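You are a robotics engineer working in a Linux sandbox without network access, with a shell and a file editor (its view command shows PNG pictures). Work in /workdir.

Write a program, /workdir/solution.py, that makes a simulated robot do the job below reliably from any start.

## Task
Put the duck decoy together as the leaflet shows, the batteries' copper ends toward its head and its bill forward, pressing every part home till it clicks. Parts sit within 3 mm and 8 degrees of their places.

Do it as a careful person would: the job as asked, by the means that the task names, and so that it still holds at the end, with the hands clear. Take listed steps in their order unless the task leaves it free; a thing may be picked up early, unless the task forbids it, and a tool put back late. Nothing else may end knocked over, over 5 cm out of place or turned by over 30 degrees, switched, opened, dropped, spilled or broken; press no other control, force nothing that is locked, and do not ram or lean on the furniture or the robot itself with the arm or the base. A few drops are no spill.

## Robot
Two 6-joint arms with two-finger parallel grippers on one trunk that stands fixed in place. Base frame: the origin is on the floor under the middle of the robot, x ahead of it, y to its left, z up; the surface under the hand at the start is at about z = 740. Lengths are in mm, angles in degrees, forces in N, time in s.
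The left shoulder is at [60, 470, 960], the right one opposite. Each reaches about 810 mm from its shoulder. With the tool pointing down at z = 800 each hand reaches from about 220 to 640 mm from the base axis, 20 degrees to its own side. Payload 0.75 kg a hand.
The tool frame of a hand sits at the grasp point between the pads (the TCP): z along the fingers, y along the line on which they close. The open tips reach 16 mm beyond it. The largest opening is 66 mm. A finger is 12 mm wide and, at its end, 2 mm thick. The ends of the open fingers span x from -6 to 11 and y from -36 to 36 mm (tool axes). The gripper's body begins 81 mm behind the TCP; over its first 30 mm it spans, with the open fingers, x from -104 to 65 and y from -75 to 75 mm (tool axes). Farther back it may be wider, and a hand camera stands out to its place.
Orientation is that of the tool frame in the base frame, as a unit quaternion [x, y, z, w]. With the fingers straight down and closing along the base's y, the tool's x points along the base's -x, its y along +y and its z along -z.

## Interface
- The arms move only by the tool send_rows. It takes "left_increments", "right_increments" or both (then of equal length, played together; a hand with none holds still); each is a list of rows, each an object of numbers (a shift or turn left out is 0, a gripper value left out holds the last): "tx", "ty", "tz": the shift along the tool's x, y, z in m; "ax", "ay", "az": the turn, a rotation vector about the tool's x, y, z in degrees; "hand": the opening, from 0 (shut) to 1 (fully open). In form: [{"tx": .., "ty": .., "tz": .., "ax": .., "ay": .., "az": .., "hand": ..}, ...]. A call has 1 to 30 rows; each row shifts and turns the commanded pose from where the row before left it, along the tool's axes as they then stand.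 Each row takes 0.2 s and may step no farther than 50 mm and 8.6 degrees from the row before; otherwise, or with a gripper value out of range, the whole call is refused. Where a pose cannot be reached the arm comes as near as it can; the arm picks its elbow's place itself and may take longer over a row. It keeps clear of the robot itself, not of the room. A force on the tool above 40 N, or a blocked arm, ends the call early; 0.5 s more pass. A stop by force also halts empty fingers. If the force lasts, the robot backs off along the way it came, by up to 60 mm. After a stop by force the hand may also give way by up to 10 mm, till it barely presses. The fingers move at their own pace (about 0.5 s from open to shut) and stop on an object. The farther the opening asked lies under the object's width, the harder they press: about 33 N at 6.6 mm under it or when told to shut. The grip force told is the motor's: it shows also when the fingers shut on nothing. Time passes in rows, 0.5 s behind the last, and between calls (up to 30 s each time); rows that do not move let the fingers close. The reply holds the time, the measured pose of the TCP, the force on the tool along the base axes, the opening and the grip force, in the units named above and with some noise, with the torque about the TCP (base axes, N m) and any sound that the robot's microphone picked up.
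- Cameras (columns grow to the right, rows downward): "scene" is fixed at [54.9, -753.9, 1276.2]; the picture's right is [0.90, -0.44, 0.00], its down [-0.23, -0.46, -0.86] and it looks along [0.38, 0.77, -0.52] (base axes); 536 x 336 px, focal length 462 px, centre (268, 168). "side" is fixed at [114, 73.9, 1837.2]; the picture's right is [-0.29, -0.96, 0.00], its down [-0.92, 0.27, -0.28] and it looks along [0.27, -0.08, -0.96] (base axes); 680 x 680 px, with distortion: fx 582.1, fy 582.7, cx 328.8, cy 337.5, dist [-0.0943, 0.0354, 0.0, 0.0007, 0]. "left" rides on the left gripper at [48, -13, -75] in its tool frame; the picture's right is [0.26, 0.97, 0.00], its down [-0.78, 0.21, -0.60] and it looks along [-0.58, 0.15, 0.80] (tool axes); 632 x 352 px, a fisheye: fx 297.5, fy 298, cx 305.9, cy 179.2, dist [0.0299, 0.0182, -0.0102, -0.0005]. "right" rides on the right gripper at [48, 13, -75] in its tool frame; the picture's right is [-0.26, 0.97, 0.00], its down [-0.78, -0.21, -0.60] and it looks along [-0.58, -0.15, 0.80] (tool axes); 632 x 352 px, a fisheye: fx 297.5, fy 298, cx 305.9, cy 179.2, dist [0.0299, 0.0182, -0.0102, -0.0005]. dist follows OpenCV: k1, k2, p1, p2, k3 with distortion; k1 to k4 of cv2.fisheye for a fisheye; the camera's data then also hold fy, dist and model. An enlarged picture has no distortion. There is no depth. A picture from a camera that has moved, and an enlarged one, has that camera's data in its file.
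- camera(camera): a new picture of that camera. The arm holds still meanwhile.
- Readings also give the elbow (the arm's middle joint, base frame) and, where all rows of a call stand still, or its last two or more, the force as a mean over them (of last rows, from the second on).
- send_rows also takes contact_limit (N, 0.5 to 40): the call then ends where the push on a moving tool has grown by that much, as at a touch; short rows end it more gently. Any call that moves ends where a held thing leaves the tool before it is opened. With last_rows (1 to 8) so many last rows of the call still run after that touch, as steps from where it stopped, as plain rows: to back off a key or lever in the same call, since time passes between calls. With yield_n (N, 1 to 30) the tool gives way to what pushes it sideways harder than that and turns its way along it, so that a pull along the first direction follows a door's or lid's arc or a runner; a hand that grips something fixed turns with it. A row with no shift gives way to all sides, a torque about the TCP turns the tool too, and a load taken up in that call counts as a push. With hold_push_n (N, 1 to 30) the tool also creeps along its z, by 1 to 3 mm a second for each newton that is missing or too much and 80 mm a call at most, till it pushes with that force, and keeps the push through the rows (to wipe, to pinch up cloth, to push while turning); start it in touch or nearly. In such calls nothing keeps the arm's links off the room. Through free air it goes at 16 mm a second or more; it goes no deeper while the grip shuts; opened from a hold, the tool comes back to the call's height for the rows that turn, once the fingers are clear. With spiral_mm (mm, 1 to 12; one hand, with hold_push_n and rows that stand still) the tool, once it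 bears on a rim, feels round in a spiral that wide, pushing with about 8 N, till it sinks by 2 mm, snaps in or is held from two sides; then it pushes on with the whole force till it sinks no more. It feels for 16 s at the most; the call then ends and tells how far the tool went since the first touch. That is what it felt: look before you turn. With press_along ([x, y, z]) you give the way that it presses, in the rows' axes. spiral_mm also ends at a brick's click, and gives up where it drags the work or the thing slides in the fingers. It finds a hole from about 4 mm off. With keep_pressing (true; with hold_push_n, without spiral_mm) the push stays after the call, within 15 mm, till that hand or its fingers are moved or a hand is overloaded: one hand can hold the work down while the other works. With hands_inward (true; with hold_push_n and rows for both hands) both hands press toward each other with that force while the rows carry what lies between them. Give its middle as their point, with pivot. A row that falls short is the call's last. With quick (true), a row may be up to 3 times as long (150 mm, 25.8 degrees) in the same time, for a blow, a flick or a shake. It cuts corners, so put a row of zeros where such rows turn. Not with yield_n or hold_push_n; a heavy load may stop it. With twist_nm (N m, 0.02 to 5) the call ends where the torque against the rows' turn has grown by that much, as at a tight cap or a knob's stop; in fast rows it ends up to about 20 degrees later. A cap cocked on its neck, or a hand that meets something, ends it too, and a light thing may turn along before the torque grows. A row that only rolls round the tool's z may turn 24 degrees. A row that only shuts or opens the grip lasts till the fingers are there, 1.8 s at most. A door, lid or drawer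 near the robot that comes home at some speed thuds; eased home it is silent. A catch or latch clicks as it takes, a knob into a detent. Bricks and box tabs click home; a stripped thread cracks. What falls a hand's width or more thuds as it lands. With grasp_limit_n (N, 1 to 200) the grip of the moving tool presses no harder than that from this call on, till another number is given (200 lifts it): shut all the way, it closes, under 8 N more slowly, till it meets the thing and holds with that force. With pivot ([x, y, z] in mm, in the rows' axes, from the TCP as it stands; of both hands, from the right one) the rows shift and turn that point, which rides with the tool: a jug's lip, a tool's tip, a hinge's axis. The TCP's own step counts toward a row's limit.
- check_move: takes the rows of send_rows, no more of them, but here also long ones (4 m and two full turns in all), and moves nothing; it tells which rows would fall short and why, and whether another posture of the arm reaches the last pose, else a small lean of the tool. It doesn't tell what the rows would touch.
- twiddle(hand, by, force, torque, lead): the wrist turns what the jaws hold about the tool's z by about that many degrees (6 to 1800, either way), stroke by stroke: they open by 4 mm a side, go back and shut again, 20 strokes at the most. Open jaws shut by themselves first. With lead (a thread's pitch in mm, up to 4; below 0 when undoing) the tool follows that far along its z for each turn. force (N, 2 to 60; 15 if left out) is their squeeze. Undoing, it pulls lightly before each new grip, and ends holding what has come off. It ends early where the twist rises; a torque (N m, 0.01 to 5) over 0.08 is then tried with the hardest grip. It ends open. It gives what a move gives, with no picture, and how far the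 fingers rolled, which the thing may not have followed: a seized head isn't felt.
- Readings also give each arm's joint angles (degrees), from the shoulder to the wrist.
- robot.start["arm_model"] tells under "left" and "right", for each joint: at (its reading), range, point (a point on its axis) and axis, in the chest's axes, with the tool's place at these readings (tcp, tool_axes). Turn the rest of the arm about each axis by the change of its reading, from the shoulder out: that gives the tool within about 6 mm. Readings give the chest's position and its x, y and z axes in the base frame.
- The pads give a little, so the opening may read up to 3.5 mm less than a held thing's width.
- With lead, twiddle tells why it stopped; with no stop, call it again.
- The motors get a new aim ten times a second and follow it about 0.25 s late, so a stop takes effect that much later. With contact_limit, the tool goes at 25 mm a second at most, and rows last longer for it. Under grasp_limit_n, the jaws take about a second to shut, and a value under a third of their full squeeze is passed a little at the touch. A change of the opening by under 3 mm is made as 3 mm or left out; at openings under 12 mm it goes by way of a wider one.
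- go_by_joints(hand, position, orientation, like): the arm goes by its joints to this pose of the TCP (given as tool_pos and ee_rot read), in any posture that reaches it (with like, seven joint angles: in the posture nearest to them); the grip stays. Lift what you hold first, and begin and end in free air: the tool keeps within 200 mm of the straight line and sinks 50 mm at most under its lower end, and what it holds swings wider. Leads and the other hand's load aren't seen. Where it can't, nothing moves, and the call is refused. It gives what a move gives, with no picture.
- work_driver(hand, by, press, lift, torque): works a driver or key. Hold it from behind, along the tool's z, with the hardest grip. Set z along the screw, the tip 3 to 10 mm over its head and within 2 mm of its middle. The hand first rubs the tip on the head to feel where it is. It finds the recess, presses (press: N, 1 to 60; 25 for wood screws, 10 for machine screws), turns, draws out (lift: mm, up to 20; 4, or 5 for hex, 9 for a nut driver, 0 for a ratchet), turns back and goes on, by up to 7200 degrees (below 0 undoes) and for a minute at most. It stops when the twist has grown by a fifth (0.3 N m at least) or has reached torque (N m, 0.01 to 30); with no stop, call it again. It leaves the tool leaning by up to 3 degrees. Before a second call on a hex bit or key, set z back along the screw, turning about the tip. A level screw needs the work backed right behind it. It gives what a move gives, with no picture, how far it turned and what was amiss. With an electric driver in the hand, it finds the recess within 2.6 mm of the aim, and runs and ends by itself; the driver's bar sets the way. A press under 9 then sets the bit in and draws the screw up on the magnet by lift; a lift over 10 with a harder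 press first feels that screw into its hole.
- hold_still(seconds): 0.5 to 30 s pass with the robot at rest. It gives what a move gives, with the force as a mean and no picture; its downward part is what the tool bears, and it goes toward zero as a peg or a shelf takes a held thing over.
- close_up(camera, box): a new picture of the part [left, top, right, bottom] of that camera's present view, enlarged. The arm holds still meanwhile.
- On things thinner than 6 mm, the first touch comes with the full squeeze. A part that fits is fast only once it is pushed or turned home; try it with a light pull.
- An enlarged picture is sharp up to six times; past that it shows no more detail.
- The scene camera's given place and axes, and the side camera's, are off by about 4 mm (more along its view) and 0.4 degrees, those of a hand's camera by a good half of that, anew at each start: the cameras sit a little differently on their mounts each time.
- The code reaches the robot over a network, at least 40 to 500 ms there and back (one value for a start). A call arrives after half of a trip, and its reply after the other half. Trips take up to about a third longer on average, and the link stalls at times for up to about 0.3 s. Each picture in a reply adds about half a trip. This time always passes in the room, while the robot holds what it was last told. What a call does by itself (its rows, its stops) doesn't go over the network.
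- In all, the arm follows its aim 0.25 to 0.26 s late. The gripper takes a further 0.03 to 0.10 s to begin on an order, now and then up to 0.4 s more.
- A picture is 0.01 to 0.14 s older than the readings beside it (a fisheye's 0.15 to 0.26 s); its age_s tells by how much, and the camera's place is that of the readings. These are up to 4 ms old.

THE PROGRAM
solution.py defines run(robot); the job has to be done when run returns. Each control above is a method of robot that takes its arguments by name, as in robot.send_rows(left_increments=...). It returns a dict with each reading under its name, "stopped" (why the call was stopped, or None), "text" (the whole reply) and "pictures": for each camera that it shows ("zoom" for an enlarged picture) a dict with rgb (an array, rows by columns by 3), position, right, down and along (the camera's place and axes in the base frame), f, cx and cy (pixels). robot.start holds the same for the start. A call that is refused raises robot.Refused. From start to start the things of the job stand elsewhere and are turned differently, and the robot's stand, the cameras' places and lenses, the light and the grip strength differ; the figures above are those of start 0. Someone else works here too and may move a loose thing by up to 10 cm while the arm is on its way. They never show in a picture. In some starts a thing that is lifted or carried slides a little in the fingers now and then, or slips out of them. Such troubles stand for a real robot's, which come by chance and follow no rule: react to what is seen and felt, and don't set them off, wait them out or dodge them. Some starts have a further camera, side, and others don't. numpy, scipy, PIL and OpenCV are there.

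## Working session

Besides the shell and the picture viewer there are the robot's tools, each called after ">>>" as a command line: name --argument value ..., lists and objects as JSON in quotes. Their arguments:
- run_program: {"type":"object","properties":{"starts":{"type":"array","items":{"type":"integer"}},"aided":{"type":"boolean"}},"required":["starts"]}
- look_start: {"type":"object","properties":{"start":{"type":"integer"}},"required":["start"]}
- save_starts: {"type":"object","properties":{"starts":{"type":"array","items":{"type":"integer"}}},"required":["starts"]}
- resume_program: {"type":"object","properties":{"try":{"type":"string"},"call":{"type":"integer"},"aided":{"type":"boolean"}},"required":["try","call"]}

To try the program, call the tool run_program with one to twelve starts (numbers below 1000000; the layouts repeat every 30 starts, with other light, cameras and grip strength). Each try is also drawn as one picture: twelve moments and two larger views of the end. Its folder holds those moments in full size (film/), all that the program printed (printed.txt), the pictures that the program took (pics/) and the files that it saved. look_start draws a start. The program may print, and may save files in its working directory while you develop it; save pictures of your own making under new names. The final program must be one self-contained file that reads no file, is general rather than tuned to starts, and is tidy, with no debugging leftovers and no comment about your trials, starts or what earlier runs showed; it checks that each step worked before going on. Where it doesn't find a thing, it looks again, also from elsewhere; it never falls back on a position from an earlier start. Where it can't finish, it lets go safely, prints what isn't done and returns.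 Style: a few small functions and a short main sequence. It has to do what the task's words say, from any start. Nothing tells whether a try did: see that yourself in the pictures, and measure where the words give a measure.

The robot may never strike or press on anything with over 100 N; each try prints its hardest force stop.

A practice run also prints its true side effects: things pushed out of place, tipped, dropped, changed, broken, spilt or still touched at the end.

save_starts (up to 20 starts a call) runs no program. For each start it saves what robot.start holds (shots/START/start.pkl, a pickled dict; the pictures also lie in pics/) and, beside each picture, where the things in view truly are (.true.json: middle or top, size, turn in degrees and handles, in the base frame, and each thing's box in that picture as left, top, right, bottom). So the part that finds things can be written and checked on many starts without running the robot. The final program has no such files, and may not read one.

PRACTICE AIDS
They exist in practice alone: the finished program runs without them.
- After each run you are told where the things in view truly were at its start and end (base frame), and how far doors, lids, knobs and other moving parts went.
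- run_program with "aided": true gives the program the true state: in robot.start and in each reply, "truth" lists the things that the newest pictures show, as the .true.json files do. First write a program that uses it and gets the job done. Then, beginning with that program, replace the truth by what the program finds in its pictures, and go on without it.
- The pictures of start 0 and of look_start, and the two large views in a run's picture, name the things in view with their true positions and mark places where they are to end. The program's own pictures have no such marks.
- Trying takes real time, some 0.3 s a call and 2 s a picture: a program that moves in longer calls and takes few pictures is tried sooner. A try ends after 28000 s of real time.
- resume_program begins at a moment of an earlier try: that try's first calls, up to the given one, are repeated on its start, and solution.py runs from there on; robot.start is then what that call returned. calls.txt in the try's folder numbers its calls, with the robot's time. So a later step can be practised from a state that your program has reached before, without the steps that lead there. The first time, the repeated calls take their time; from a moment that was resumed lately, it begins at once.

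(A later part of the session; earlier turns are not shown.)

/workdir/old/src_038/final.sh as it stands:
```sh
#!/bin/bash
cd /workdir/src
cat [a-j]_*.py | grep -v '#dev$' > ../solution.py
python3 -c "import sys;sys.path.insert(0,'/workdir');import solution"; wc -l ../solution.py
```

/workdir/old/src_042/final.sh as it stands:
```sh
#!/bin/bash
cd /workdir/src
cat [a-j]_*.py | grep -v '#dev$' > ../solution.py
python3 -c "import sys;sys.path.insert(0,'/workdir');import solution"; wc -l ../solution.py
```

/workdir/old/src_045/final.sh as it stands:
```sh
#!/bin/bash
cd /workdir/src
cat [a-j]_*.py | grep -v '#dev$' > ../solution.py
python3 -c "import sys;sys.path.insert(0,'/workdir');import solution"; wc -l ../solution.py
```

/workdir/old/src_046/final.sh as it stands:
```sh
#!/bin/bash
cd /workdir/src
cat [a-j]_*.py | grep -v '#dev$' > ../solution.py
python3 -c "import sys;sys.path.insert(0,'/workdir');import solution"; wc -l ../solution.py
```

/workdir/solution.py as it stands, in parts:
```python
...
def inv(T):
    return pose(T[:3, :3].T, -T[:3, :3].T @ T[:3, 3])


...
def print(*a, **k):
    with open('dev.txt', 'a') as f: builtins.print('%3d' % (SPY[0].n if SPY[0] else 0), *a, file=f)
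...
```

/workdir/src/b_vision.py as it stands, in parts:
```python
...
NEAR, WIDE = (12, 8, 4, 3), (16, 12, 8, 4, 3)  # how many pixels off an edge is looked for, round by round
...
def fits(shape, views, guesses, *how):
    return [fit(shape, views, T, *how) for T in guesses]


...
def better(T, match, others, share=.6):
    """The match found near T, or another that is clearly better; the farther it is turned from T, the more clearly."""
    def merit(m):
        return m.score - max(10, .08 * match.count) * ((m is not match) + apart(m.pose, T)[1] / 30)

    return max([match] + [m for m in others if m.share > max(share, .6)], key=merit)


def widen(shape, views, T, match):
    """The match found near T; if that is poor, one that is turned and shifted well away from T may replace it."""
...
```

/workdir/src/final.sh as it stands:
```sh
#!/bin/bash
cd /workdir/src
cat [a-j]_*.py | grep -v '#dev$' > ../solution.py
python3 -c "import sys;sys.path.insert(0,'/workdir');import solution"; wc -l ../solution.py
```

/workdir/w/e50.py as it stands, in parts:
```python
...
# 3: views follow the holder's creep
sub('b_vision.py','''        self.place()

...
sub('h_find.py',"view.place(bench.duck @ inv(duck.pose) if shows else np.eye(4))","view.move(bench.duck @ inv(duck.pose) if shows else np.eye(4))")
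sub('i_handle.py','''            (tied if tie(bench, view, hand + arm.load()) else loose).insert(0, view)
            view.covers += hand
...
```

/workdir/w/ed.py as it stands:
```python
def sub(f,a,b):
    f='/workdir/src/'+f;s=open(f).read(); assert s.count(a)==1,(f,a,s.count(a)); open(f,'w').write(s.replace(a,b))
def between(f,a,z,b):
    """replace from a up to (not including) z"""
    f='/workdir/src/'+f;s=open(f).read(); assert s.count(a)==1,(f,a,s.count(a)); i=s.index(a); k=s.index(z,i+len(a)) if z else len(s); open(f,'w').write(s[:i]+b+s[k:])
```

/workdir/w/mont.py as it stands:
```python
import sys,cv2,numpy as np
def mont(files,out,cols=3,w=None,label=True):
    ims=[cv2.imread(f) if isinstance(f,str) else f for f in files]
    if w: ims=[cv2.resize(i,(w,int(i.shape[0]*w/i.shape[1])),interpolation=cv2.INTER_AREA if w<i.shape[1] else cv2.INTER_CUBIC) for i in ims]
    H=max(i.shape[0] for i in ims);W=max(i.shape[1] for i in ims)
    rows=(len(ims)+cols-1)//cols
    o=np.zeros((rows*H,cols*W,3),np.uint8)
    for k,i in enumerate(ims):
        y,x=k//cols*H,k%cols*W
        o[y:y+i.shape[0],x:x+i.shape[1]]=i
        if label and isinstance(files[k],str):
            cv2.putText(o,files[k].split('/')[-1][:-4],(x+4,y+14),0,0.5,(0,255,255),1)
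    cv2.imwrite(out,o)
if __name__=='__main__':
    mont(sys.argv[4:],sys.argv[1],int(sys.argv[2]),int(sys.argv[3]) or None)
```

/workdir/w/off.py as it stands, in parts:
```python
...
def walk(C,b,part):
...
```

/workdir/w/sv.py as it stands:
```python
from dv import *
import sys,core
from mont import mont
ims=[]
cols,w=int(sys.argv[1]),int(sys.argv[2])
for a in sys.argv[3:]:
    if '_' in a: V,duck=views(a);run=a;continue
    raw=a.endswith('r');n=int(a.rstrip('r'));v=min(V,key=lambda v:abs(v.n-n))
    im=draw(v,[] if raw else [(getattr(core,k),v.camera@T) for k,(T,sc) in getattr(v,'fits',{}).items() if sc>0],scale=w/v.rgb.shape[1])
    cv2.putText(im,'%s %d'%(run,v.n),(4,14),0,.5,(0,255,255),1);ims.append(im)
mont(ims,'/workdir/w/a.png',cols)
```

View /workdir/w/a.png

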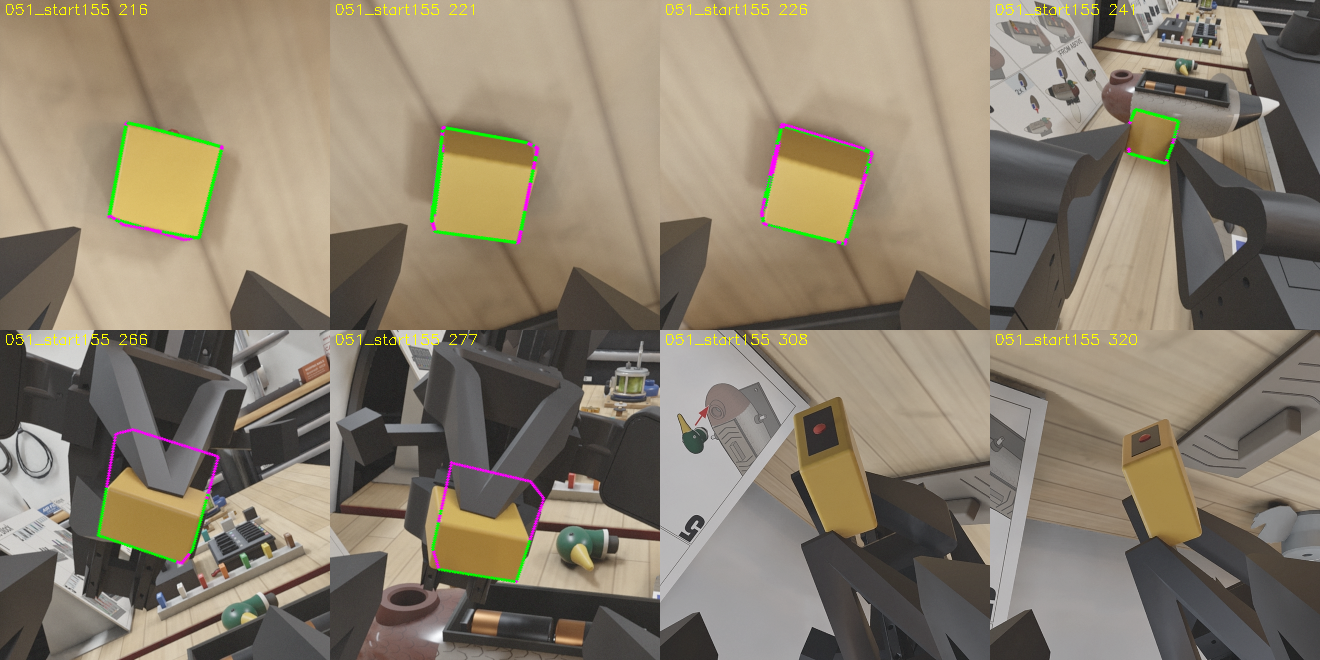

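```bash
cd /workdir; awk '$1<=130' runs/051_start155/dev.txt | grep -v "settle\|  sight\|back " | cut -c1-170 | tail -42; grep -n "label" runs/05[01]_start*/dev.txt | cut -c1-120
```

```text
  9   first right 0 0.95 341
 60 duck [376.  -54.5 865.8   0.    0.    0.1] 5.1198703600804585 [ 0.5 -0.  -0.2 -0.7 -0.9  1.2  0.6  1.8 -2.7  0.1 -0.1 -0. ] [-1.3 -0.4  0.6  2.9 -0.6  1.2  1.7  1.  -
 63   leaflet [ 202.4   38.7 -126.     0.     0.    -0.3] 1.00 131
 68   leaflet [ 204.3   38.5 -128.9    0.6    0.9    0.2] 0.80 282
 73   survey [ 27.5 262. ] left
 73   blob wing [-128.4  217.8 -112. ] 0.96 0.88 183
 73   blob wing [ 116.7 -377.8 -112. ] 0.81 0.36 52
 78     near [ 201.3 -451.8 -118.1  125.  -127.8   -0.6] 0.34 0.32 205
 78   blob hatch [ 156.5 -289.7 -112. ] 0.81 0.04 105
 81     near [ 160.9 -401.7 -106.9  126.8 -126.6   -8. ] 0.39 0.34 453
 81   blob battery [ 156.5 -257.7 -112. ] 0.92 0.77 24
 81   blob battery [ 152.5 -257.7 -112. ] 0.84 0.76 19
 84     near [ 170.2 -289.8 -109.7   13.    -4.   134.6] 1.00 0.98 122
 87     near [ 171.9 -291.3 -112.7    1.9   -0.5  134.2] 0.73 0.62 118
 90     near [ 170.8 -292.  -108.9   11.7   -5.9  134. ] 1.00 0.98 129
 93     near [ 170.6 -291.3 -112.     3.5   -2.3  135.7] 0.65 0.52 124
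 93    label turned [ 0.5  0.  -0.1  1. ] 1.00
 93   blob receiver [  55.8  130.1 -112. ] 1.00 0.90 20
 98     near [  66.3  112.2 -117.8   95.6   45.7  -92.1] 0.92 0.88 148
101     near [  63.4  114.4 -116.8   93.5   52.   -98.9] 0.90 0.82 121
104     near [  65.   114.  -117.9   93.8   52.3  -96.5] 0.91 0.85 134
107     near [  67.3  111.1 -121.3   24.8   75.7  -26.9] 0.81 0.77 105
112   survey [  -3.6 -238. ] right
112   blob wing [ -87.6 -222.2 -112. ] 0.96 0.87 187
112   blob hatch [-199.7 -150.4 -112. ] 0.78 0.27 202
112   blob head [  32.7 -373.9 -112. ] 1.00 0.97 100
112   blob battery [   8.4 -226.  -112. ] 0.88 0.78 60
117   survey [-76.2 129.9] left
122   survey [ 172.4 -213.7] right
122   blob hatch [ 312.4 -209.4 -112. ] 0.88 0.33 121
125     near [ 328.8 -215.8 -107.1  113.4 -112.4  -26.8] 0.48 0.09 339
130   survey [191.5 274.3] left
130   blob hatch [  99.4  362.2 -112. ] 0.99 0.98 309
130   battery [ 171.3 -299.9 -113.5    4.6   -2.   135.2]
130   battery [  -6.1 -216.5 -113.8   -0.3    0.6  149.1]
130   receiver [  67.3  111.1 -121.3   24.8   75.7  -26.9]
130   hatch [ 141.5  366.6 -120.8   -0.9   -0.7    8.5]
130   head [  -7.3 -379.8 -108.    60.6   76.2   79.2]
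130   wing [-110.2  134.  -111.9    2.7    0.8   -1.1]
130   wing [-108.1 -133.6 -115.1   -3.8   -5.8 -179.6]
130 STATE s0 call 130 time 298.0 real 318
runs/050_start130/dev.txt:25: 72    label turned [ 0.   0.  -0.1  0. ] 1.00
runs/050_start137/dev.txt:29: 81    label turned [ 0.   0.  -0.1  0. ] 0.78
runs/050_start137/dev.txt:31: 86    label turned [ 0.5  1.  -0.1  0. ] 1.00
runs/050_start137/dev.txt:108:185    label turned [ 0.5  0.  -0.1  0. ] 1.00
runs/050_start143/dev.txt:29: 79    label turned [ 0.1  0.  -0.1  0. ] 0.84
runs/050_start144/dev.txt:264:508    label turned [ 0.5  0.  -0.1  0. ] 0.95
runs/050_start144/dev.txt:270:518    label turned [ 0.5  0.  -0.1  0. ] 1.00
runs/050_start144/dev.txt:282:541    label turned [ 0.5  0.  -0.1  0. ] 0.95
runs/050_start144/dev.txt:304:585    label turned [ 0.5  0.  -0.1 -0.1] 0.94
runs/050_start144/dev.txt:309:592    label turned [ 0.   0.  -0.1  0. ] 0.95
runs/050_start144/dev.txt:326:626    label turned [ 0.5  0.  -0.1  0. ] 1.00
runs/050_start144/dev.txt:334:642    label turned [ 0.5  0.  -0.1  0. ] 0.95
runs/050_start145/dev.txt:28: 82    label turned [ 0.5  1.  -0.1  0. ] 1.00
runs/050_start145/dev.txt:31: 88    label turned [ 0.5  0.  -0.1  1. ] 0.98
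runs/050_start146/dev.txt:24: 77    label turned [ 0.5  1.  -0.1  0. ] 1.00
runs/050_start148/dev.txt:31: 87    label turned [ 0.5  0.  -0.1  1. ] 1.00
runs/051_start151/dev.txt:27: 86    label turned [ 0.5  1.  -0.1  1. ] 0.98
runs/051_start152/dev.txt:24: 79    label turned [ 0.5  0.  -0.1  1. ] 0.98
runs/051_start153/dev.txt:22: 73    label turned [ 0.5  0.  -0.1  0. ] 1.00
runs/051_start155/dev.txt:31: 93    label turned [ 0.5  0.  -0.1  1. ] 1.00
runs/051_start155/dev.txt:116:216    label turned [ 0.1  0.  -0.1  0. ] 0.90
```

```bash
cd /workdir/w; python3 sv.py 4 330 051_start155 93 98 101 104 107 216r 231 236
```

```text
(no output)
```

View /workdir/w/a.png

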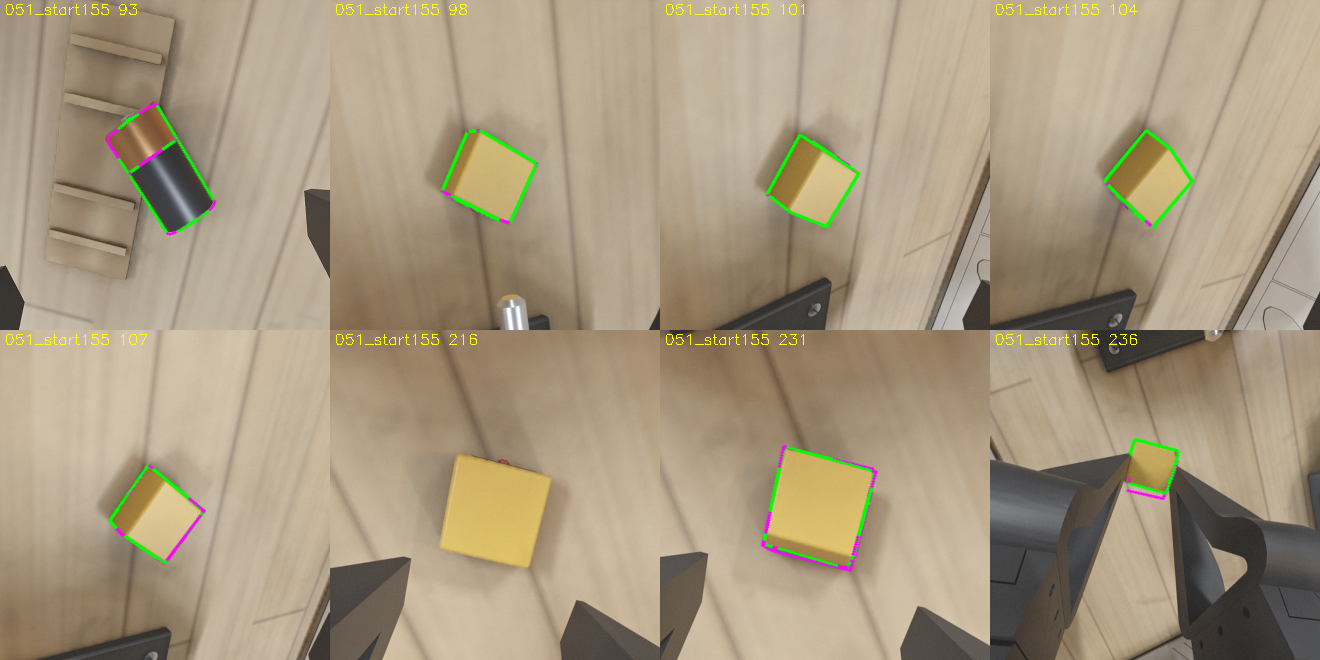

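>>> run_program --starts '[156,157,158,159,160,161,162,163]'

```text
start 156: the program ran to its end; ended at 1417 s after 597 calls; force stops 0; side effects: none; picture: runs/052_start156/film.png
truly, at the start (base frame, mm): decoy battery middle [480.0, -230.0, 753.0], turned -135.0 degrees; decoy battery middle [407.0, -306.0, 753.0], turned 170.0 degrees; remote receiver middle [506.0, 205.0, 747.0], turned -143.0 degrees; battery hatch middle [480.0, 323.0, 752.0], turned -116.0 degrees; duck head middle [473.0, -66.0, 759.0], turned -29.0 degrees; decoy wing middle [316.0, 340.0, 759.0], turned 0.0 degrees; decoy wing middle [316.0, -150.0, 759.0], turned -180.0 degrees; yellow fuse middle [363.0, -515.0, 762.0], turned 0.0 degrees; green fuse middle [403.0, -515.0, 762.0], turned 0.0 degrees; brown fuse middle [323.0, -515.0, 762.0], turned 0.0 degrees; orange fuse middle [443.0, -515.0, 762.0], turned 0.0 degrees; red fuse middle [483.0, -515.0, 762.0], turned 0.0 degrees; white fuse middle [523.0, -515.0, 762.0], turned 0.0 degrees
truly, at the end (base frame, mm): decoy battery middle [411.0, 95.0, 849.0], turned 0.0 degrees; decoy battery middle [463.0, 95.0, 849.0], turned 0.0 degrees; remote receiver middle [366.0, 95.0, 844.0], turned 179.0 degrees; battery hatch middle [423.0, 95.0, 873.0], turned -179.0 degrees; duck head middle [554.0, 96.0, 893.0], turned 1.0 degrees; decoy wing middle [460.0, 277.0, 824.0], turned 0.0 degrees; decoy wing middle [460.0, -87.0, 824.0], turned 0.0 degrees; brown fuse middle [323.0, -515.0, 762.0], turned 0.0 degrees; yellow fuse middle [363.0, -515.0, 762.0], turned 0.0 degrees; green fuse middle [403.0, -515.0, 762.0], turned 0.0 degrees; orange fuse middle [443.0, -515.0, 762.0], turned 0.0 degrees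; scrap tray middle [423.0, 733.0, 755.0], turned -90.0 degrees; red fuse middle [483.0, -515.0, 762.0], turned 0.0 degrees; white fuse middle [523.0, -515.0, 762.0], turned 0.0 degrees; fuse block lid middle [550.0, -720.0, 767.0], turned -90.0 degrees; blue fuse middle [563.0, -515.0, 762.0], turned 0.0 degrees
[]

start 157: the program ran to its end; ended at 977 s after 472 calls; force stops 0; side effects: none; picture: runs/052_start157/film.png
truly, at the start (base frame, mm): decoy battery middle [352.0, -177.0, 753.0], turned 52.0 degrees; decoy battery middle [597.0, -403.0, 753.0], turned 68.0 degrees; remote receiver middle [397.0, 303.0, 747.0], turned -10.0 degrees; battery hatch middle [411.0, 168.0, 752.0], turned -33.0 degrees; duck head middle [377.0, -336.0, 759.0], turned 21.0 degrees; decoy wing middle [266.0, 240.0, 759.0], turned 0.0 degrees; decoy wing middle [266.0, -250.0, 759.0], turned -180.0 degrees; duck decoy leaflet middle [627.0, 78.0, 873.0], turned -84.0 degrees
truly, at the end (base frame, mm): decoy battery middle [361.0, -5.0, 849.0], turned 0.0 degrees; decoy battery middle [413.0, -5.0, 849.0], turned 0.0 degrees; remote receiver middle [316.0, -5.0, 844.0], turned -180.0 degrees; battery hatch middle [373.0, -5.0, 873.0], turned 0.0 degrees; duck head middle [505.0, -7.0, 892.0], turned 0.0 degrees; decoy wing middle [410.0, 177.0, 824.0], turned 0.0 degrees; decoy wing middle [410.0, -187.0, 824.0], turned 0.0 degrees; brown fuse middle [273.0, -615.0, 762.0], turned 0.0 degrees; yellow fuse middle [313.0, -615.0, 762.0], turned 0.0 degrees; green fuse middle [353.0, -615.0, 762.0], turned 0.0 degrees; orange fuse middle [393.0, -615.0, 762.0], turned 0.0 degrees; scrap tray middle [373.0, 633.0, 755.0], turned -90.0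 degrees; red fuse middle [433.0, -615.0, 762.0], turned 0.0 degrees; white fuse middle [473.0, -615.0, 762.0], turned 0.0 degrees; blue fuse middle [513.0, -615.0, 762.0], turned 0.0 degrees; fuse block lid middle [500.0, -820.0, 767.0], turned -90.0 degrees
[]

start 158: the program ran to its end; ended at 1300 s after 560 calls; force stops 0; side effects: none; picture: runs/052_start158/film.png
truly, at the start (base frame, mm): decoy battery middle [321.0, -146.0, 753.0], turned -23.0 degrees; decoy battery middle [434.0, -357.0, 753.0], turned -53.0 degrees; remote receiver middle [481.0, 183.0, 747.0], turned 179.0 degrees; battery hatch middle [521.0, 309.0, 752.0], turned -11.0 degrees; duck head middle [533.0, 74.0, 759.0], turned -156.0 degrees; decoy wing middle [316.0, 190.0, 759.0], turned 0.0 degrees; decoy wing middle [316.0, -300.0, 759.0], turned 180.0 degrees
truly, at the end (base frame, mm): decoy battery middle [411.0, -55.0, 849.0], turned -1.0 degrees; decoy battery middle [463.0, -55.0, 849.0], turned 0.0 degrees; remote receiver middle [366.0, -55.0, 844.0], turned -180.0 degrees; battery hatch middle [423.0, -55.0, 873.0], turned 0.0 degrees; duck head middle [553.0, -55.0, 893.0], turned 2.0 degrees; decoy wing middle [460.0, 127.0, 824.0], turned 0.0 degrees; decoy wing middle [460.0, -237.0, 824.0], turned 0.0 degrees; brown fuse middle [323.0, -665.0, 762.0], turned 0.0 degrees; yellow fuse middle [363.0, -665.0, 762.0], turned 0.0 degrees; green fuse middle [403.0, -665.0, 762.0], turned 0.0 degrees; orange fuse middle [443.0, -665.0, 762.0], turned 0.0 degrees; scrap tray middle [423.0, 583.0, 755.0], turned -90.0 degrees; red fuse middle [483.0, -665.0, 762.0], turned 0.0 degrees; white fuse middle [523.0, -665.0, 762.0], turned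 0.0 degrees; blue fuse middle [563.0, -665.0, 762.0], turned 0.0 degrees
[]

start 159: the program ran to its end; ended at 1069 s after 519 calls; force stops 0; side effects: none; picture: runs/052_start159/film.png
truly, at the start (base frame, mm): decoy battery middle [466.0, -182.0, 753.0], turned -156.0 degrees; decoy battery middle [676.0, -298.0, 753.0], turned -57.0 degrees; remote receiver middle [647.0, 350.0, 747.0], turned 177.0 degrees; battery hatch middle [510.0, 268.0, 752.0], turned 4.0 degrees; duck head middle [456.0, -46.0, 759.0], turned -36.0 degrees; decoy wing middle [316.0, 340.0, 759.0], turned 0.0 degrees; decoy wing middle [316.0, -150.0, 759.0], turned 180.0 degrees; scrap tray middle [423.0, 733.0, 755.0], turned -90.0 degrees; chipped propeller middle [688.0, 665.0, 757.0], turned -90.0 degrees
truly, at the end (base frame, mm): decoy battery middle [463.0, 95.0, 849.0], turned 0.0 degrees; decoy battery middle [411.0, 95.0, 849.0], turned 0.0 degrees; remote receiver middle [366.0, 95.0, 844.0], turned 0.0 degrees; battery hatch middle [423.0, 95.0, 873.0], turned 0.0 degrees; duck head middle [555.0, 95.0, 891.0], turned 1.0 degrees; decoy wing middle [460.0, 277.0, 824.0], turned 0.0 degrees; decoy wing middle [460.0, -87.0, 824.0], turned 0.0 degrees; brown fuse middle [323.0, -515.0, 762.0], turned 0.0 degrees; yellow fuse middle [363.0, -515.0, 762.0], turned 0.0 degrees; green fuse middle [403.0, -515.0, 762.0], turned 0.0 degrees; orange fuse middle [443.0, -515.0, 762.0], turned 0.0 degrees; scrap tray middle [423.0, 733.0, 755.0], turned -90.0 degrees; red fuse middle [483.0, -515.0, 762.0], turned 0.0 degrees; white fuse middle [523.0, -515.0, 762.0], turned 0.0 degrees; fuse block lid middle [550.0, -720.0, 767.0], turned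 -90.0 degrees
[]

start 160: the program ran to its end; ended at 1251 s after 567 calls; force stops 0; side effects: none; picture: runs/052_start160/film.png
truly, at the start (base frame, mm): decoy battery middle [689.0, -205.0, 753.0], turned -32.0 degrees; decoy battery middle [432.0, -180.0, 753.0], turned -60.0 degrees; remote receiver middle [454.0, 217.0, 747.0], turned 111.0 degrees; battery hatch middle [480.0, 395.0, 752.0], turned -34.0 degrees; duck head middle [440.0, -69.0, 759.0], turned 89.0 degrees; decoy wing middle [316.0, 340.0, 759.0], turned 0.0 degrees; decoy wing middle [316.0, -150.0, 759.0], turned 180.0 degrees; yellow fuse middle [363.0, -515.0, 762.0], turned 0.0 degrees; brown fuse middle [323.0, -515.0, 762.0], turned 0.0 degrees; green fuse middle [403.0, -515.0, 762.0], turned 0.0 degrees; orange fuse middle [443.0, -515.0, 762.0], turned 0.0 degrees; red fuse middle [483.0, -515.0, 762.0], turned 0.0 degrees
truly, at the end (base frame, mm): decoy battery middle [411.0, 95.0, 849.0], turned 0.0 degrees; decoy battery middle [463.0, 95.0, 849.0], turned 0.0 degrees; remote receiver middle [366.0, 95.0, 844.0], turned 0.0 degrees; battery hatch middle [423.0, 95.0, 873.0], turned 180.0 degrees; duck head middle [555.0, 96.0, 891.0], turned -1.0 degrees; decoy wing middle [460.0, 277.0, 824.0], turned 0.0 degrees; decoy wing middle [460.0, -87.0, 824.0], turned 0.0 degrees; brown fuse middle [323.0, -515.0, 762.0], turned 0.0 degrees; yellow fuse middle [363.0, -515.0, 762.0], turned 0.0 degrees; green fuse middle [403.0, -515.0, 762.0], turned 0.0 degrees; orange fuse middle [443.0, -515.0, 762.0], turned 0.0 degrees; scrap tray middle [423.0, 733.0, 755.0], turned -90.0 degrees; red fuse middle [483.0, -515.0, 762.0], turned 0.0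 degrees; white fuse middle [523.0, -515.0, 762.0], turned 0.0 degrees; fuse block lid middle [550.0, -720.0, 767.0], turned -90.0 degrees
[]

start 161: the program ran to its end; ended at 1217 s after 576 calls; force stops 0; side effects: none; picture: runs/052_start161/film.png
truly, at the start (base frame, mm): decoy battery middle [588.0, -109.0, 753.0], turned -115.0 degrees; decoy battery middle [418.0, -200.0, 753.0], turned 119.0 degrees; remote receiver middle [466.0, 261.0, 747.0], turned 160.0 degrees; battery hatch middle [398.0, 491.0, 752.0], turned 80.0 degrees; duck head middle [426.0, -74.0, 759.0], turned -134.0 degrees; decoy wing middle [266.0, 390.0, 759.0], turned 0.0 degrees; decoy wing middle [266.0, -100.0, 759.0], turned 180.0 degrees; duck decoy leaflet middle [642.0, 184.0, 873.0], turned -86.0 degrees; green fuse middle [353.0, -465.0, 762.0], turned 0.0 degrees; yellow fuse middle [313.0, -465.0, 762.0], turned 0.0 degrees; orange fuse middle [393.0, -465.0, 762.0], turned 0.0 degrees; brown fuse middle [273.0, -465.0, 762.0], turned 0.0 degrees; red fuse middle [433.0, -465.0, 762.0], turned 0.0 degrees
truly, at the end (base frame, mm): decoy battery middle [361.0, 145.0, 849.0], turned -1.0 degrees; decoy battery middle [413.0, 145.0, 849.0], turned 0.0 degrees; remote receiver middle [316.0, 145.0, 844.0], turned -180.0 degrees; battery hatch middle [373.0, 145.0, 873.0], turned -180.0 degrees; duck head middle [503.0, 145.0, 893.0], turned 1.0 degrees; decoy wing middle [410.0, 327.0, 824.0], turned 0.0 degrees; decoy wing middle [410.0, -37.0, 824.0], turned 0.0 degrees; brown fuse middle [273.0, -465.0, 762.0], turned 0.0 degrees; yellow fuse middle [313.0, -465.0, 762.0], turned 0.0 degrees; green fuse middle [353.0, -465.0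, 762.0], turned 0.0 degrees; orange fuse middle [393.0, -465.0, 762.0], turned 0.0 degrees; red fuse middle [433.0, -465.0, 762.0], turned 0.0 degrees; scrap tray middle [373.0, 783.0, 755.0], turned -90.0 degrees; fuse block lid middle [500.0, -670.0, 767.0], turned -90.0 degrees; white fuse middle [473.0, -465.0, 762.0], turned 0.0 degrees; blue fuse middle [513.0, -465.0, 762.0], turned 0.0 degrees
[]

start 162: the program ran to its end; ended at 1536 s after 649 calls; force stops 0; side effects: none; picture: runs/052_start162/film.png
truly, at the start (base frame, mm): decoy battery middle [554.0, -208.0, 753.0], turned -10.0 degrees; decoy battery middle [381.0, 23.0, 753.0], turned 99.0 degrees; remote receiver middle [391.0, 135.0, 747.0], turned -61.0 degrees; battery hatch middle [604.0, 374.0, 752.0], turned 150.0 degrees; duck head middle [657.0, -252.0, 759.0], turned 25.0 degrees; decoy wing middle [416.0, 340.0, 759.0], turned 0.0 degrees; decoy wing middle [416.0, -150.0, 759.0], turned -180.0 degrees
truly, at the end (base frame, mm): decoy battery middle [563.0, 95.0, 849.0], turned 0.0 degrees; decoy battery middle [511.0, 95.0, 849.0], turned 0.0 degrees; remote receiver middle [466.0, 95.0, 844.0], turned 0.0 degrees; battery hatch middle [523.0, 95.0, 873.0], turned -180.0 degrees; duck head middle [655.0, 95.0, 891.0], turned 0.0 degrees; decoy wing middle [560.0, 277.0, 824.0], turned 0.0 degrees; decoy wing middle [560.0, -87.0, 824.0], turned 0.0 degrees; brown fuse middle [423.0, -515.0, 762.0], turned 0.0 degrees; yellow fuse middle [463.0, -515.0, 762.0], turned 0.0 degrees; green fuse middle [503.0, -515.0, 762.0], turned 0.0 degrees; orange fuse middle [543.0, -515.0, 762.0], turned 0.0 degrees; scrap tray middle [523.0, 733.0, 755.0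], turned -90.0 degrees
[]

start 163: the program ran to its end; ended at 1029 s after 502 calls; force stops 0; side effects: none; picture: runs/052_start163/film.png
truly, at the start (base frame, mm): decoy battery middle [327.0, 24.0, 753.0], turned -70.0 degrees; decoy battery middle [446.0, -292.0, 753.0], turned -96.0 degrees; remote receiver middle [398.0, 261.0, 747.0], turned -145.0 degrees; battery hatch middle [588.0, 428.0, 752.0], turned 62.0 degrees; duck head middle [485.0, -88.0, 759.0], turned -39.0 degrees; decoy wing middle [316.0, 340.0, 759.0], turned 0.0 degrees; decoy wing middle [316.0, -150.0, 759.0], turned 180.0 degrees; duck decoy leaflet middle [715.0, 92.0, 873.0], turned -91.0 degrees
truly, at the end (base frame, mm): decoy battery middle [463.0, 95.0, 849.0], turned 0.0 degrees; decoy battery middle [411.0, 95.0, 849.0], turned 0.0 degrees; remote receiver middle [366.0, 95.0, 844.0], turned 0.0 degrees; battery hatch middle [423.0, 95.0, 873.0], turned 0.0 degrees; duck head middle [554.0, 94.0, 892.0], turned -2.0 degrees; decoy wing middle [460.0, 277.0, 824.0], turned 0.0 degrees; decoy wing middle [460.0, -87.0, 824.0], turned 0.0 degrees; brown fuse middle [323.0, -515.0, 762.0], turned 0.0 degrees; yellow fuse middle [363.0, -515.0, 762.0], turned 0.0 degrees; green fuse middle [403.0, -515.0, 762.0], turned 0.0 degrees; orange fuse middle [443.0, -515.0, 762.0], turned 0.0 degrees; scrap tray middle [423.0, 733.0, 755.0], turned -90.0 degrees; red fuse middle [483.0, -515.0, 762.0], turned 0.0 degrees; white fuse middle [523.0, -515.0, 762.0], turned 0.0 degrees; fuse block lid middle [550.0, -720.0, 767.0], turned -90.0 degrees; blue fuse middle [563.0, -515.0, 762.0], turned 0.0 degrees
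[]
```

```bash
cd /workdir; python3 w/sm.py 052 | cut -c1-1000
```

```text
052_start156  | s0:131 TR50 HL26 HR26 HL26 I snap>8  | s1:228 TR50 HL26 I snap>14  | s2:285 TL26 HR14 HL26 I f poke snap>8  | s3:372 TL47 I f snap>8  | s4:408 TR15 HL35 [428 head is not as it was seen before] HL35 I poke snap>8  | s5:483 TL15 I f snap>14  | s6:518 TR15 HL4 HR15 I f snap>20 f  | calls 597 real 1378 s robot 1417.3
052_start157  | s0:90 TR26 I snap>14  | s1:128 TR26 I snap>14  | s2:165 TL25 HR26 I snap>20  | s3:221 TL47 I f poke snap>14  | s4:277 TR35 HL41 I poke snap>14  | s5:354 TL15 I f snap>20  | s6:398 TR15 HL4 HR15 I snap>26 f  | calls 472 real 964 s robot 977.3
052_start158  | s0:94 TR26 I snap>8  | s1:132 TR26 HL26 HR26 I snap>14  | s2:203 TL25 HR26 I poke snap>14  | s3:270 TL47 I snap>14  | s4:311 TL35 I [325 left arm : held thing left tool; comma] V332 TL15 HR41 [366 head is not as it was seen before] HR41 I poke snap>32  | s5:435 TL15 I snap>38 f  | s6:472 TR15 HL4 HR15 I f f snap>14  | calls 560 real 1189 s robot 1299.7
052_start159  | s0:109 TR50 HL26 I snap>8  | s1:162 TR50 HL26 I snap>14  | s2:225 TL26 HR25 HL26 I snap>14  | s3:296 TL47 [301 hatch is not where it should be] V305 TL47 I poke snap>14  | s4:355 TL35 I poke snap>20  | s5:403 TL15 I snap>26 f  | s6:435 TR15 HL4 HR15 I f snap> f  | calls 519 real 1049 s robot 1069.1
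052_start160  | s0:91 TR50 HL26 I snap> pop None 145 poke snap>8  | s1:161 TR26 HL26 I poke snap>20  | s2:238 TL26 HR25 HL26 I snap>20  | s3:315 TL47 I snap>14  | s4:350 TR35 HL41 I poke snap>20  | s5:426 TL15 I f snap>14  | s6:465 TR15 HL4 HR15 [510 wing is not as it was seen before] HR15 I f f snap>20 f  | calls 567 real 1212 s robot 1251.1
052_start161  | s0:92 TR26 HL26 I snap>  | s1:147 TR26 HL26 I snap>8  | s2:204 TL26 HR14 HL26 I snap>8  | s3:280 TL47 [290 left arm : held thing left tool; comma] V297 TL12 I poke snap>14  | s4:352 TL35 I f poke [403 head has not clicked] TL35 I poke snap>20  | s5:453 TL15 I f snap>14  | s6:492 TL15 [497 wing is not as it was seen before] TL15 HR4 HL15 I f snap>8  | calls 576 real 1197 s robot 1216.7
052_start162  | s0:96 TR50 HL26 I [147 battery caught on its way in] I snap>  | s1:171 TL26 I [185 left arm : held thing left tool; comma] V193 TR50 HL26 I [247 battery caught on its way in] I [260 battery caught on its way in] I snap>8  | s2:284 TL26 HR14 HL26 HR14 HL26 I snap>14  | s3:403 TL12 I f f poke snap>20  | s4:453 TR35 HL41 I poke snap>20  | s5:530 TL15 I snap>26 f  | s6:564 TR15 HL4 HR15 I f snap> f  | calls 649 real 1388 s robot 1535.3
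052_start163  | s0:84 TR26 HL26 I snap>  | s1:136 TR26 HL26 I snap>  | s2:190 TL26 HR14 HL26 I snap>14  | s3:265 TL47 I poke snap>14  | s4:311 TR35 HL41 I poke snap>20  | s5:385 TL15 I f snap>14  | s6:420 TR15 HL4 HR15 I f snap>20 f  | calls 502 real 1004 s robot 1028.7
```

```bash
cd /workdir/src; mkdir -p ../old/src_052; cp *.py ../old/src_052/; ./final.sh; awk 'length>120{print FILENAME": "FNR": "length}' ../solution.py; grep -n "print(\|open(\|truth\|#dev\|pickle" ../solution.py; python3 -m pyflakes ../solution.py 2>&1 | head; grep -n "  # " ../solution.py | cut -c1-170 | head -40; python3 - <<'E'
import ast,re
s=open('/workdir/solution.py').read(); t=ast.parse(s)
names=[n.name for n in ast.walk(t) if isinstance(n,(ast.FunctionDef,ast.ClassDef))]
print('unused:',[n for n in names if len(re.findall(r'\b'+n+r'\b',s))<2])
print(sorted(((n.end_lineno-n.lineno+1,n.name) for n in ast.walk(t) if isinstance(n,ast.FunctionDef)),reverse=True)[:8])
E
grep -n "^def widen" -A9 ../solution.py; grep -n "^def look_in_hand" -A18 ../solution.py
```

```text
1671 ../solution.py
1630:            print(trouble)
1668:        print(reason)
1671:    print("Not fitted: " + ", ".join(missing) if missing else "The decoy is put together.")
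python3.13: No module named pyflakes
175:NEAR, WIDE = (12, 8, 4, 3), (16, 12, 8, 4, 3)  # how many pixels off an edge is looked for, round by round
340:RIM, TABLE = 866, -126  # the height of the bay's rim over the floor, and the table's top in the duck's frame
448:SWING = np.array([6, 4, 6, 10, 10, 10])  # what the joints can follow in one row
449:STRIDE = np.array([2, 2, 2, 4, 4, 6])  # between the postures at which a way is checked
450:FINE = np.array([.05, .05, .07, .12, .12, .3])  # the least move that is worth making
451:STIFFNESS = np.array([4, 6, 5, 1.6, 2.2, 1.6])  # N m a degree
452:WIDEST, EMPTY, PACE = 66., 1., 15  # the jaws open, and shut on nothing; mm a row in free air near things
471:        self.error = np.zeros(12)  # of the six joints, then the nudge of the camera on its mount
472:        self.trim = np.zeros((2, 6))  # what the commands lack for joints that move down, and up
473:        self.held = None  # a part and its pose in the tool frame
474:        self.clicked = False  # whether a part was last heard going home
475:        self.clicks = 0  # the parts heard going home, less those heard coming out
873:PLAY = 8  # the jaws open this much wider than a part
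955:BACK = 60  # the hand comes at a part, and leaves it, from this far along its fingers
959:HANDOVER = 13  # the cost of changing hands
1083:ON_TABLE = [8, 8, 2, 4, 4, 10]  # how far off a guess at a lying part may be
1154:        if part.shape is RECEIVER:  # only its label tells which way round it is
1422:            view.move(tool @ inv(arm.tool))  # the waiting hand has crept on since its own view
1492:    for _ in range(0 if arm.held[0].shape is BATTERY else 2):  # a battery would tip
1514:    if part.shape is BATTERY:  # its gap is tight: each time it has caught, the aim changes a little along it
unused: []
[(36, 'search'), (33, 'plan'), (29, 'fit'), (24, 'survey'), (24, 'inspect'), (22, 'press'), (22, 'duck_shape'), (21, 'reach_for')]
324:def widen(shape, views, T, match):
325-    """The match found near T; if that is poor, one that is turned and shifted well away from T may replace it."""
326-    if match.share > .8:
327-        return match
328-    scatter, middle = np.random.default_rng(0).normal(0, [4, 4, 4, 15, 15, 15], (120, 6)), shift(*shape.middle)
329-    guesses = search(shape, views[0], [nudge(T @ middle, d) @ inv(middle) for d in scatter], 20, 8)
330-    other = better(T, match, fits(shape, views, guesses, [5, 5, 5, 10, 10, 10], WIDE), min(.7, match.share + .15))
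331-    return other
332-
333-
1298:def look_in_hand(arm, sure=False):
1299-    """Finds how the part sits in the fingers, where it may have slid; gives the view.
1300-
1301-    With sure, its pose is known from before, and changes only for a clearly better one.
1302-    """
1303-    part, grip = arm.held
1304-    if arm.empty:
1305-        raise Trouble(f"the {part.name} slipped out of the fingers")
1306-    view = arm.look(arm.tool[:3, 3], 75)
1307-    T, axes = by_label(part.shape, [view], arm.tool @ grip), arm.tool[:3, :3]
1308-    grip = inv(arm.tool) @ T
1309-    match = fit(part.shape, [view], T, [.3] * 6 if sure else [2, 1, 2, 3, 4, 3], (4, 3) if sure else NEAR, axes)
1310-    guesses = [T] + search(part.shape, view, swings(arm.tool, grip), 12)
1311-    slid = better(T, match, fits(part.shape, [view], guesses, [4, 1, 4, 2, 6, 2], NEAR, axes))
1312-    match = widen(part.shape, [view], T, slid)
1313-    arm.held = part, inv(arm.tool) @ (match.pose if match.share > .55 else T)
1314-    return view
1315-
1316-
```

```bash
cd /workdir/w; cat > e53.py <<'E'
from ed import *
between('b_vision.py','    other = better(T, match, fits(shape, views, guesses, [5, 5, 5, 10, 10, 10], WIDE)',None,'''    return better(T, match, fits(shape, views, guesses, [5, 5, 5, 10, 10, 10], WIDE), min(.7, match.share + .15))
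''')
sub('i_handle.py','''    match = widen(part.shape, [view], T, slid)
    arm.held = part, inv(arm.tool) @ (match.pose if match.share > .55 else T)
''','''    match = widen(part.shape, [view], T, slid)
    arm.held = part, inv(arm.tool) @ (match.pose if match.share > .55 else T)
''')
E
python3 e53.py; cd ../src; ./final.sh; awk 'length>120' ../solution.py; cp ../solution.py ../w/final_053.py; md5sum ../solution.py; sed -n 314,331p ../solution.py
```

```text
1670 ../solution.py
6704b62761aa9d033bc16a82590cd265  ../solution.py


def better(T, match, others, share=.6):
    """The match found near T, or another that is clearly better; the farther it is turned from T, the more clearly."""
    def merit(m):
        return m.score - max(10, .08 * match.count) * ((m is not match) + apart(m.pose, T)[1] / 30)

    return max([match] + [m for m in others if m.share > max(share, .6)], key=merit)


def widen(shape, views, T, match):
    """The match found near T; if that is poor, one that is turned and shifted well away from T may replace it."""
    if match.share > .8:
        return match
    scatter, middle = np.random.default_rng(0).normal(0, [4, 4, 4, 15, 15, 15], (120, 6)), shift(*shape.middle)
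    guesses = search(shape, views[0], [nudge(T @ middle, d) @ inv(middle) for d in scatter], 20, 8)
    return better(T, match, fits(shape, views, guesses, [5, 5, 5, 10, 10, 10], WIDE), min(.7, match.share + .15))
```

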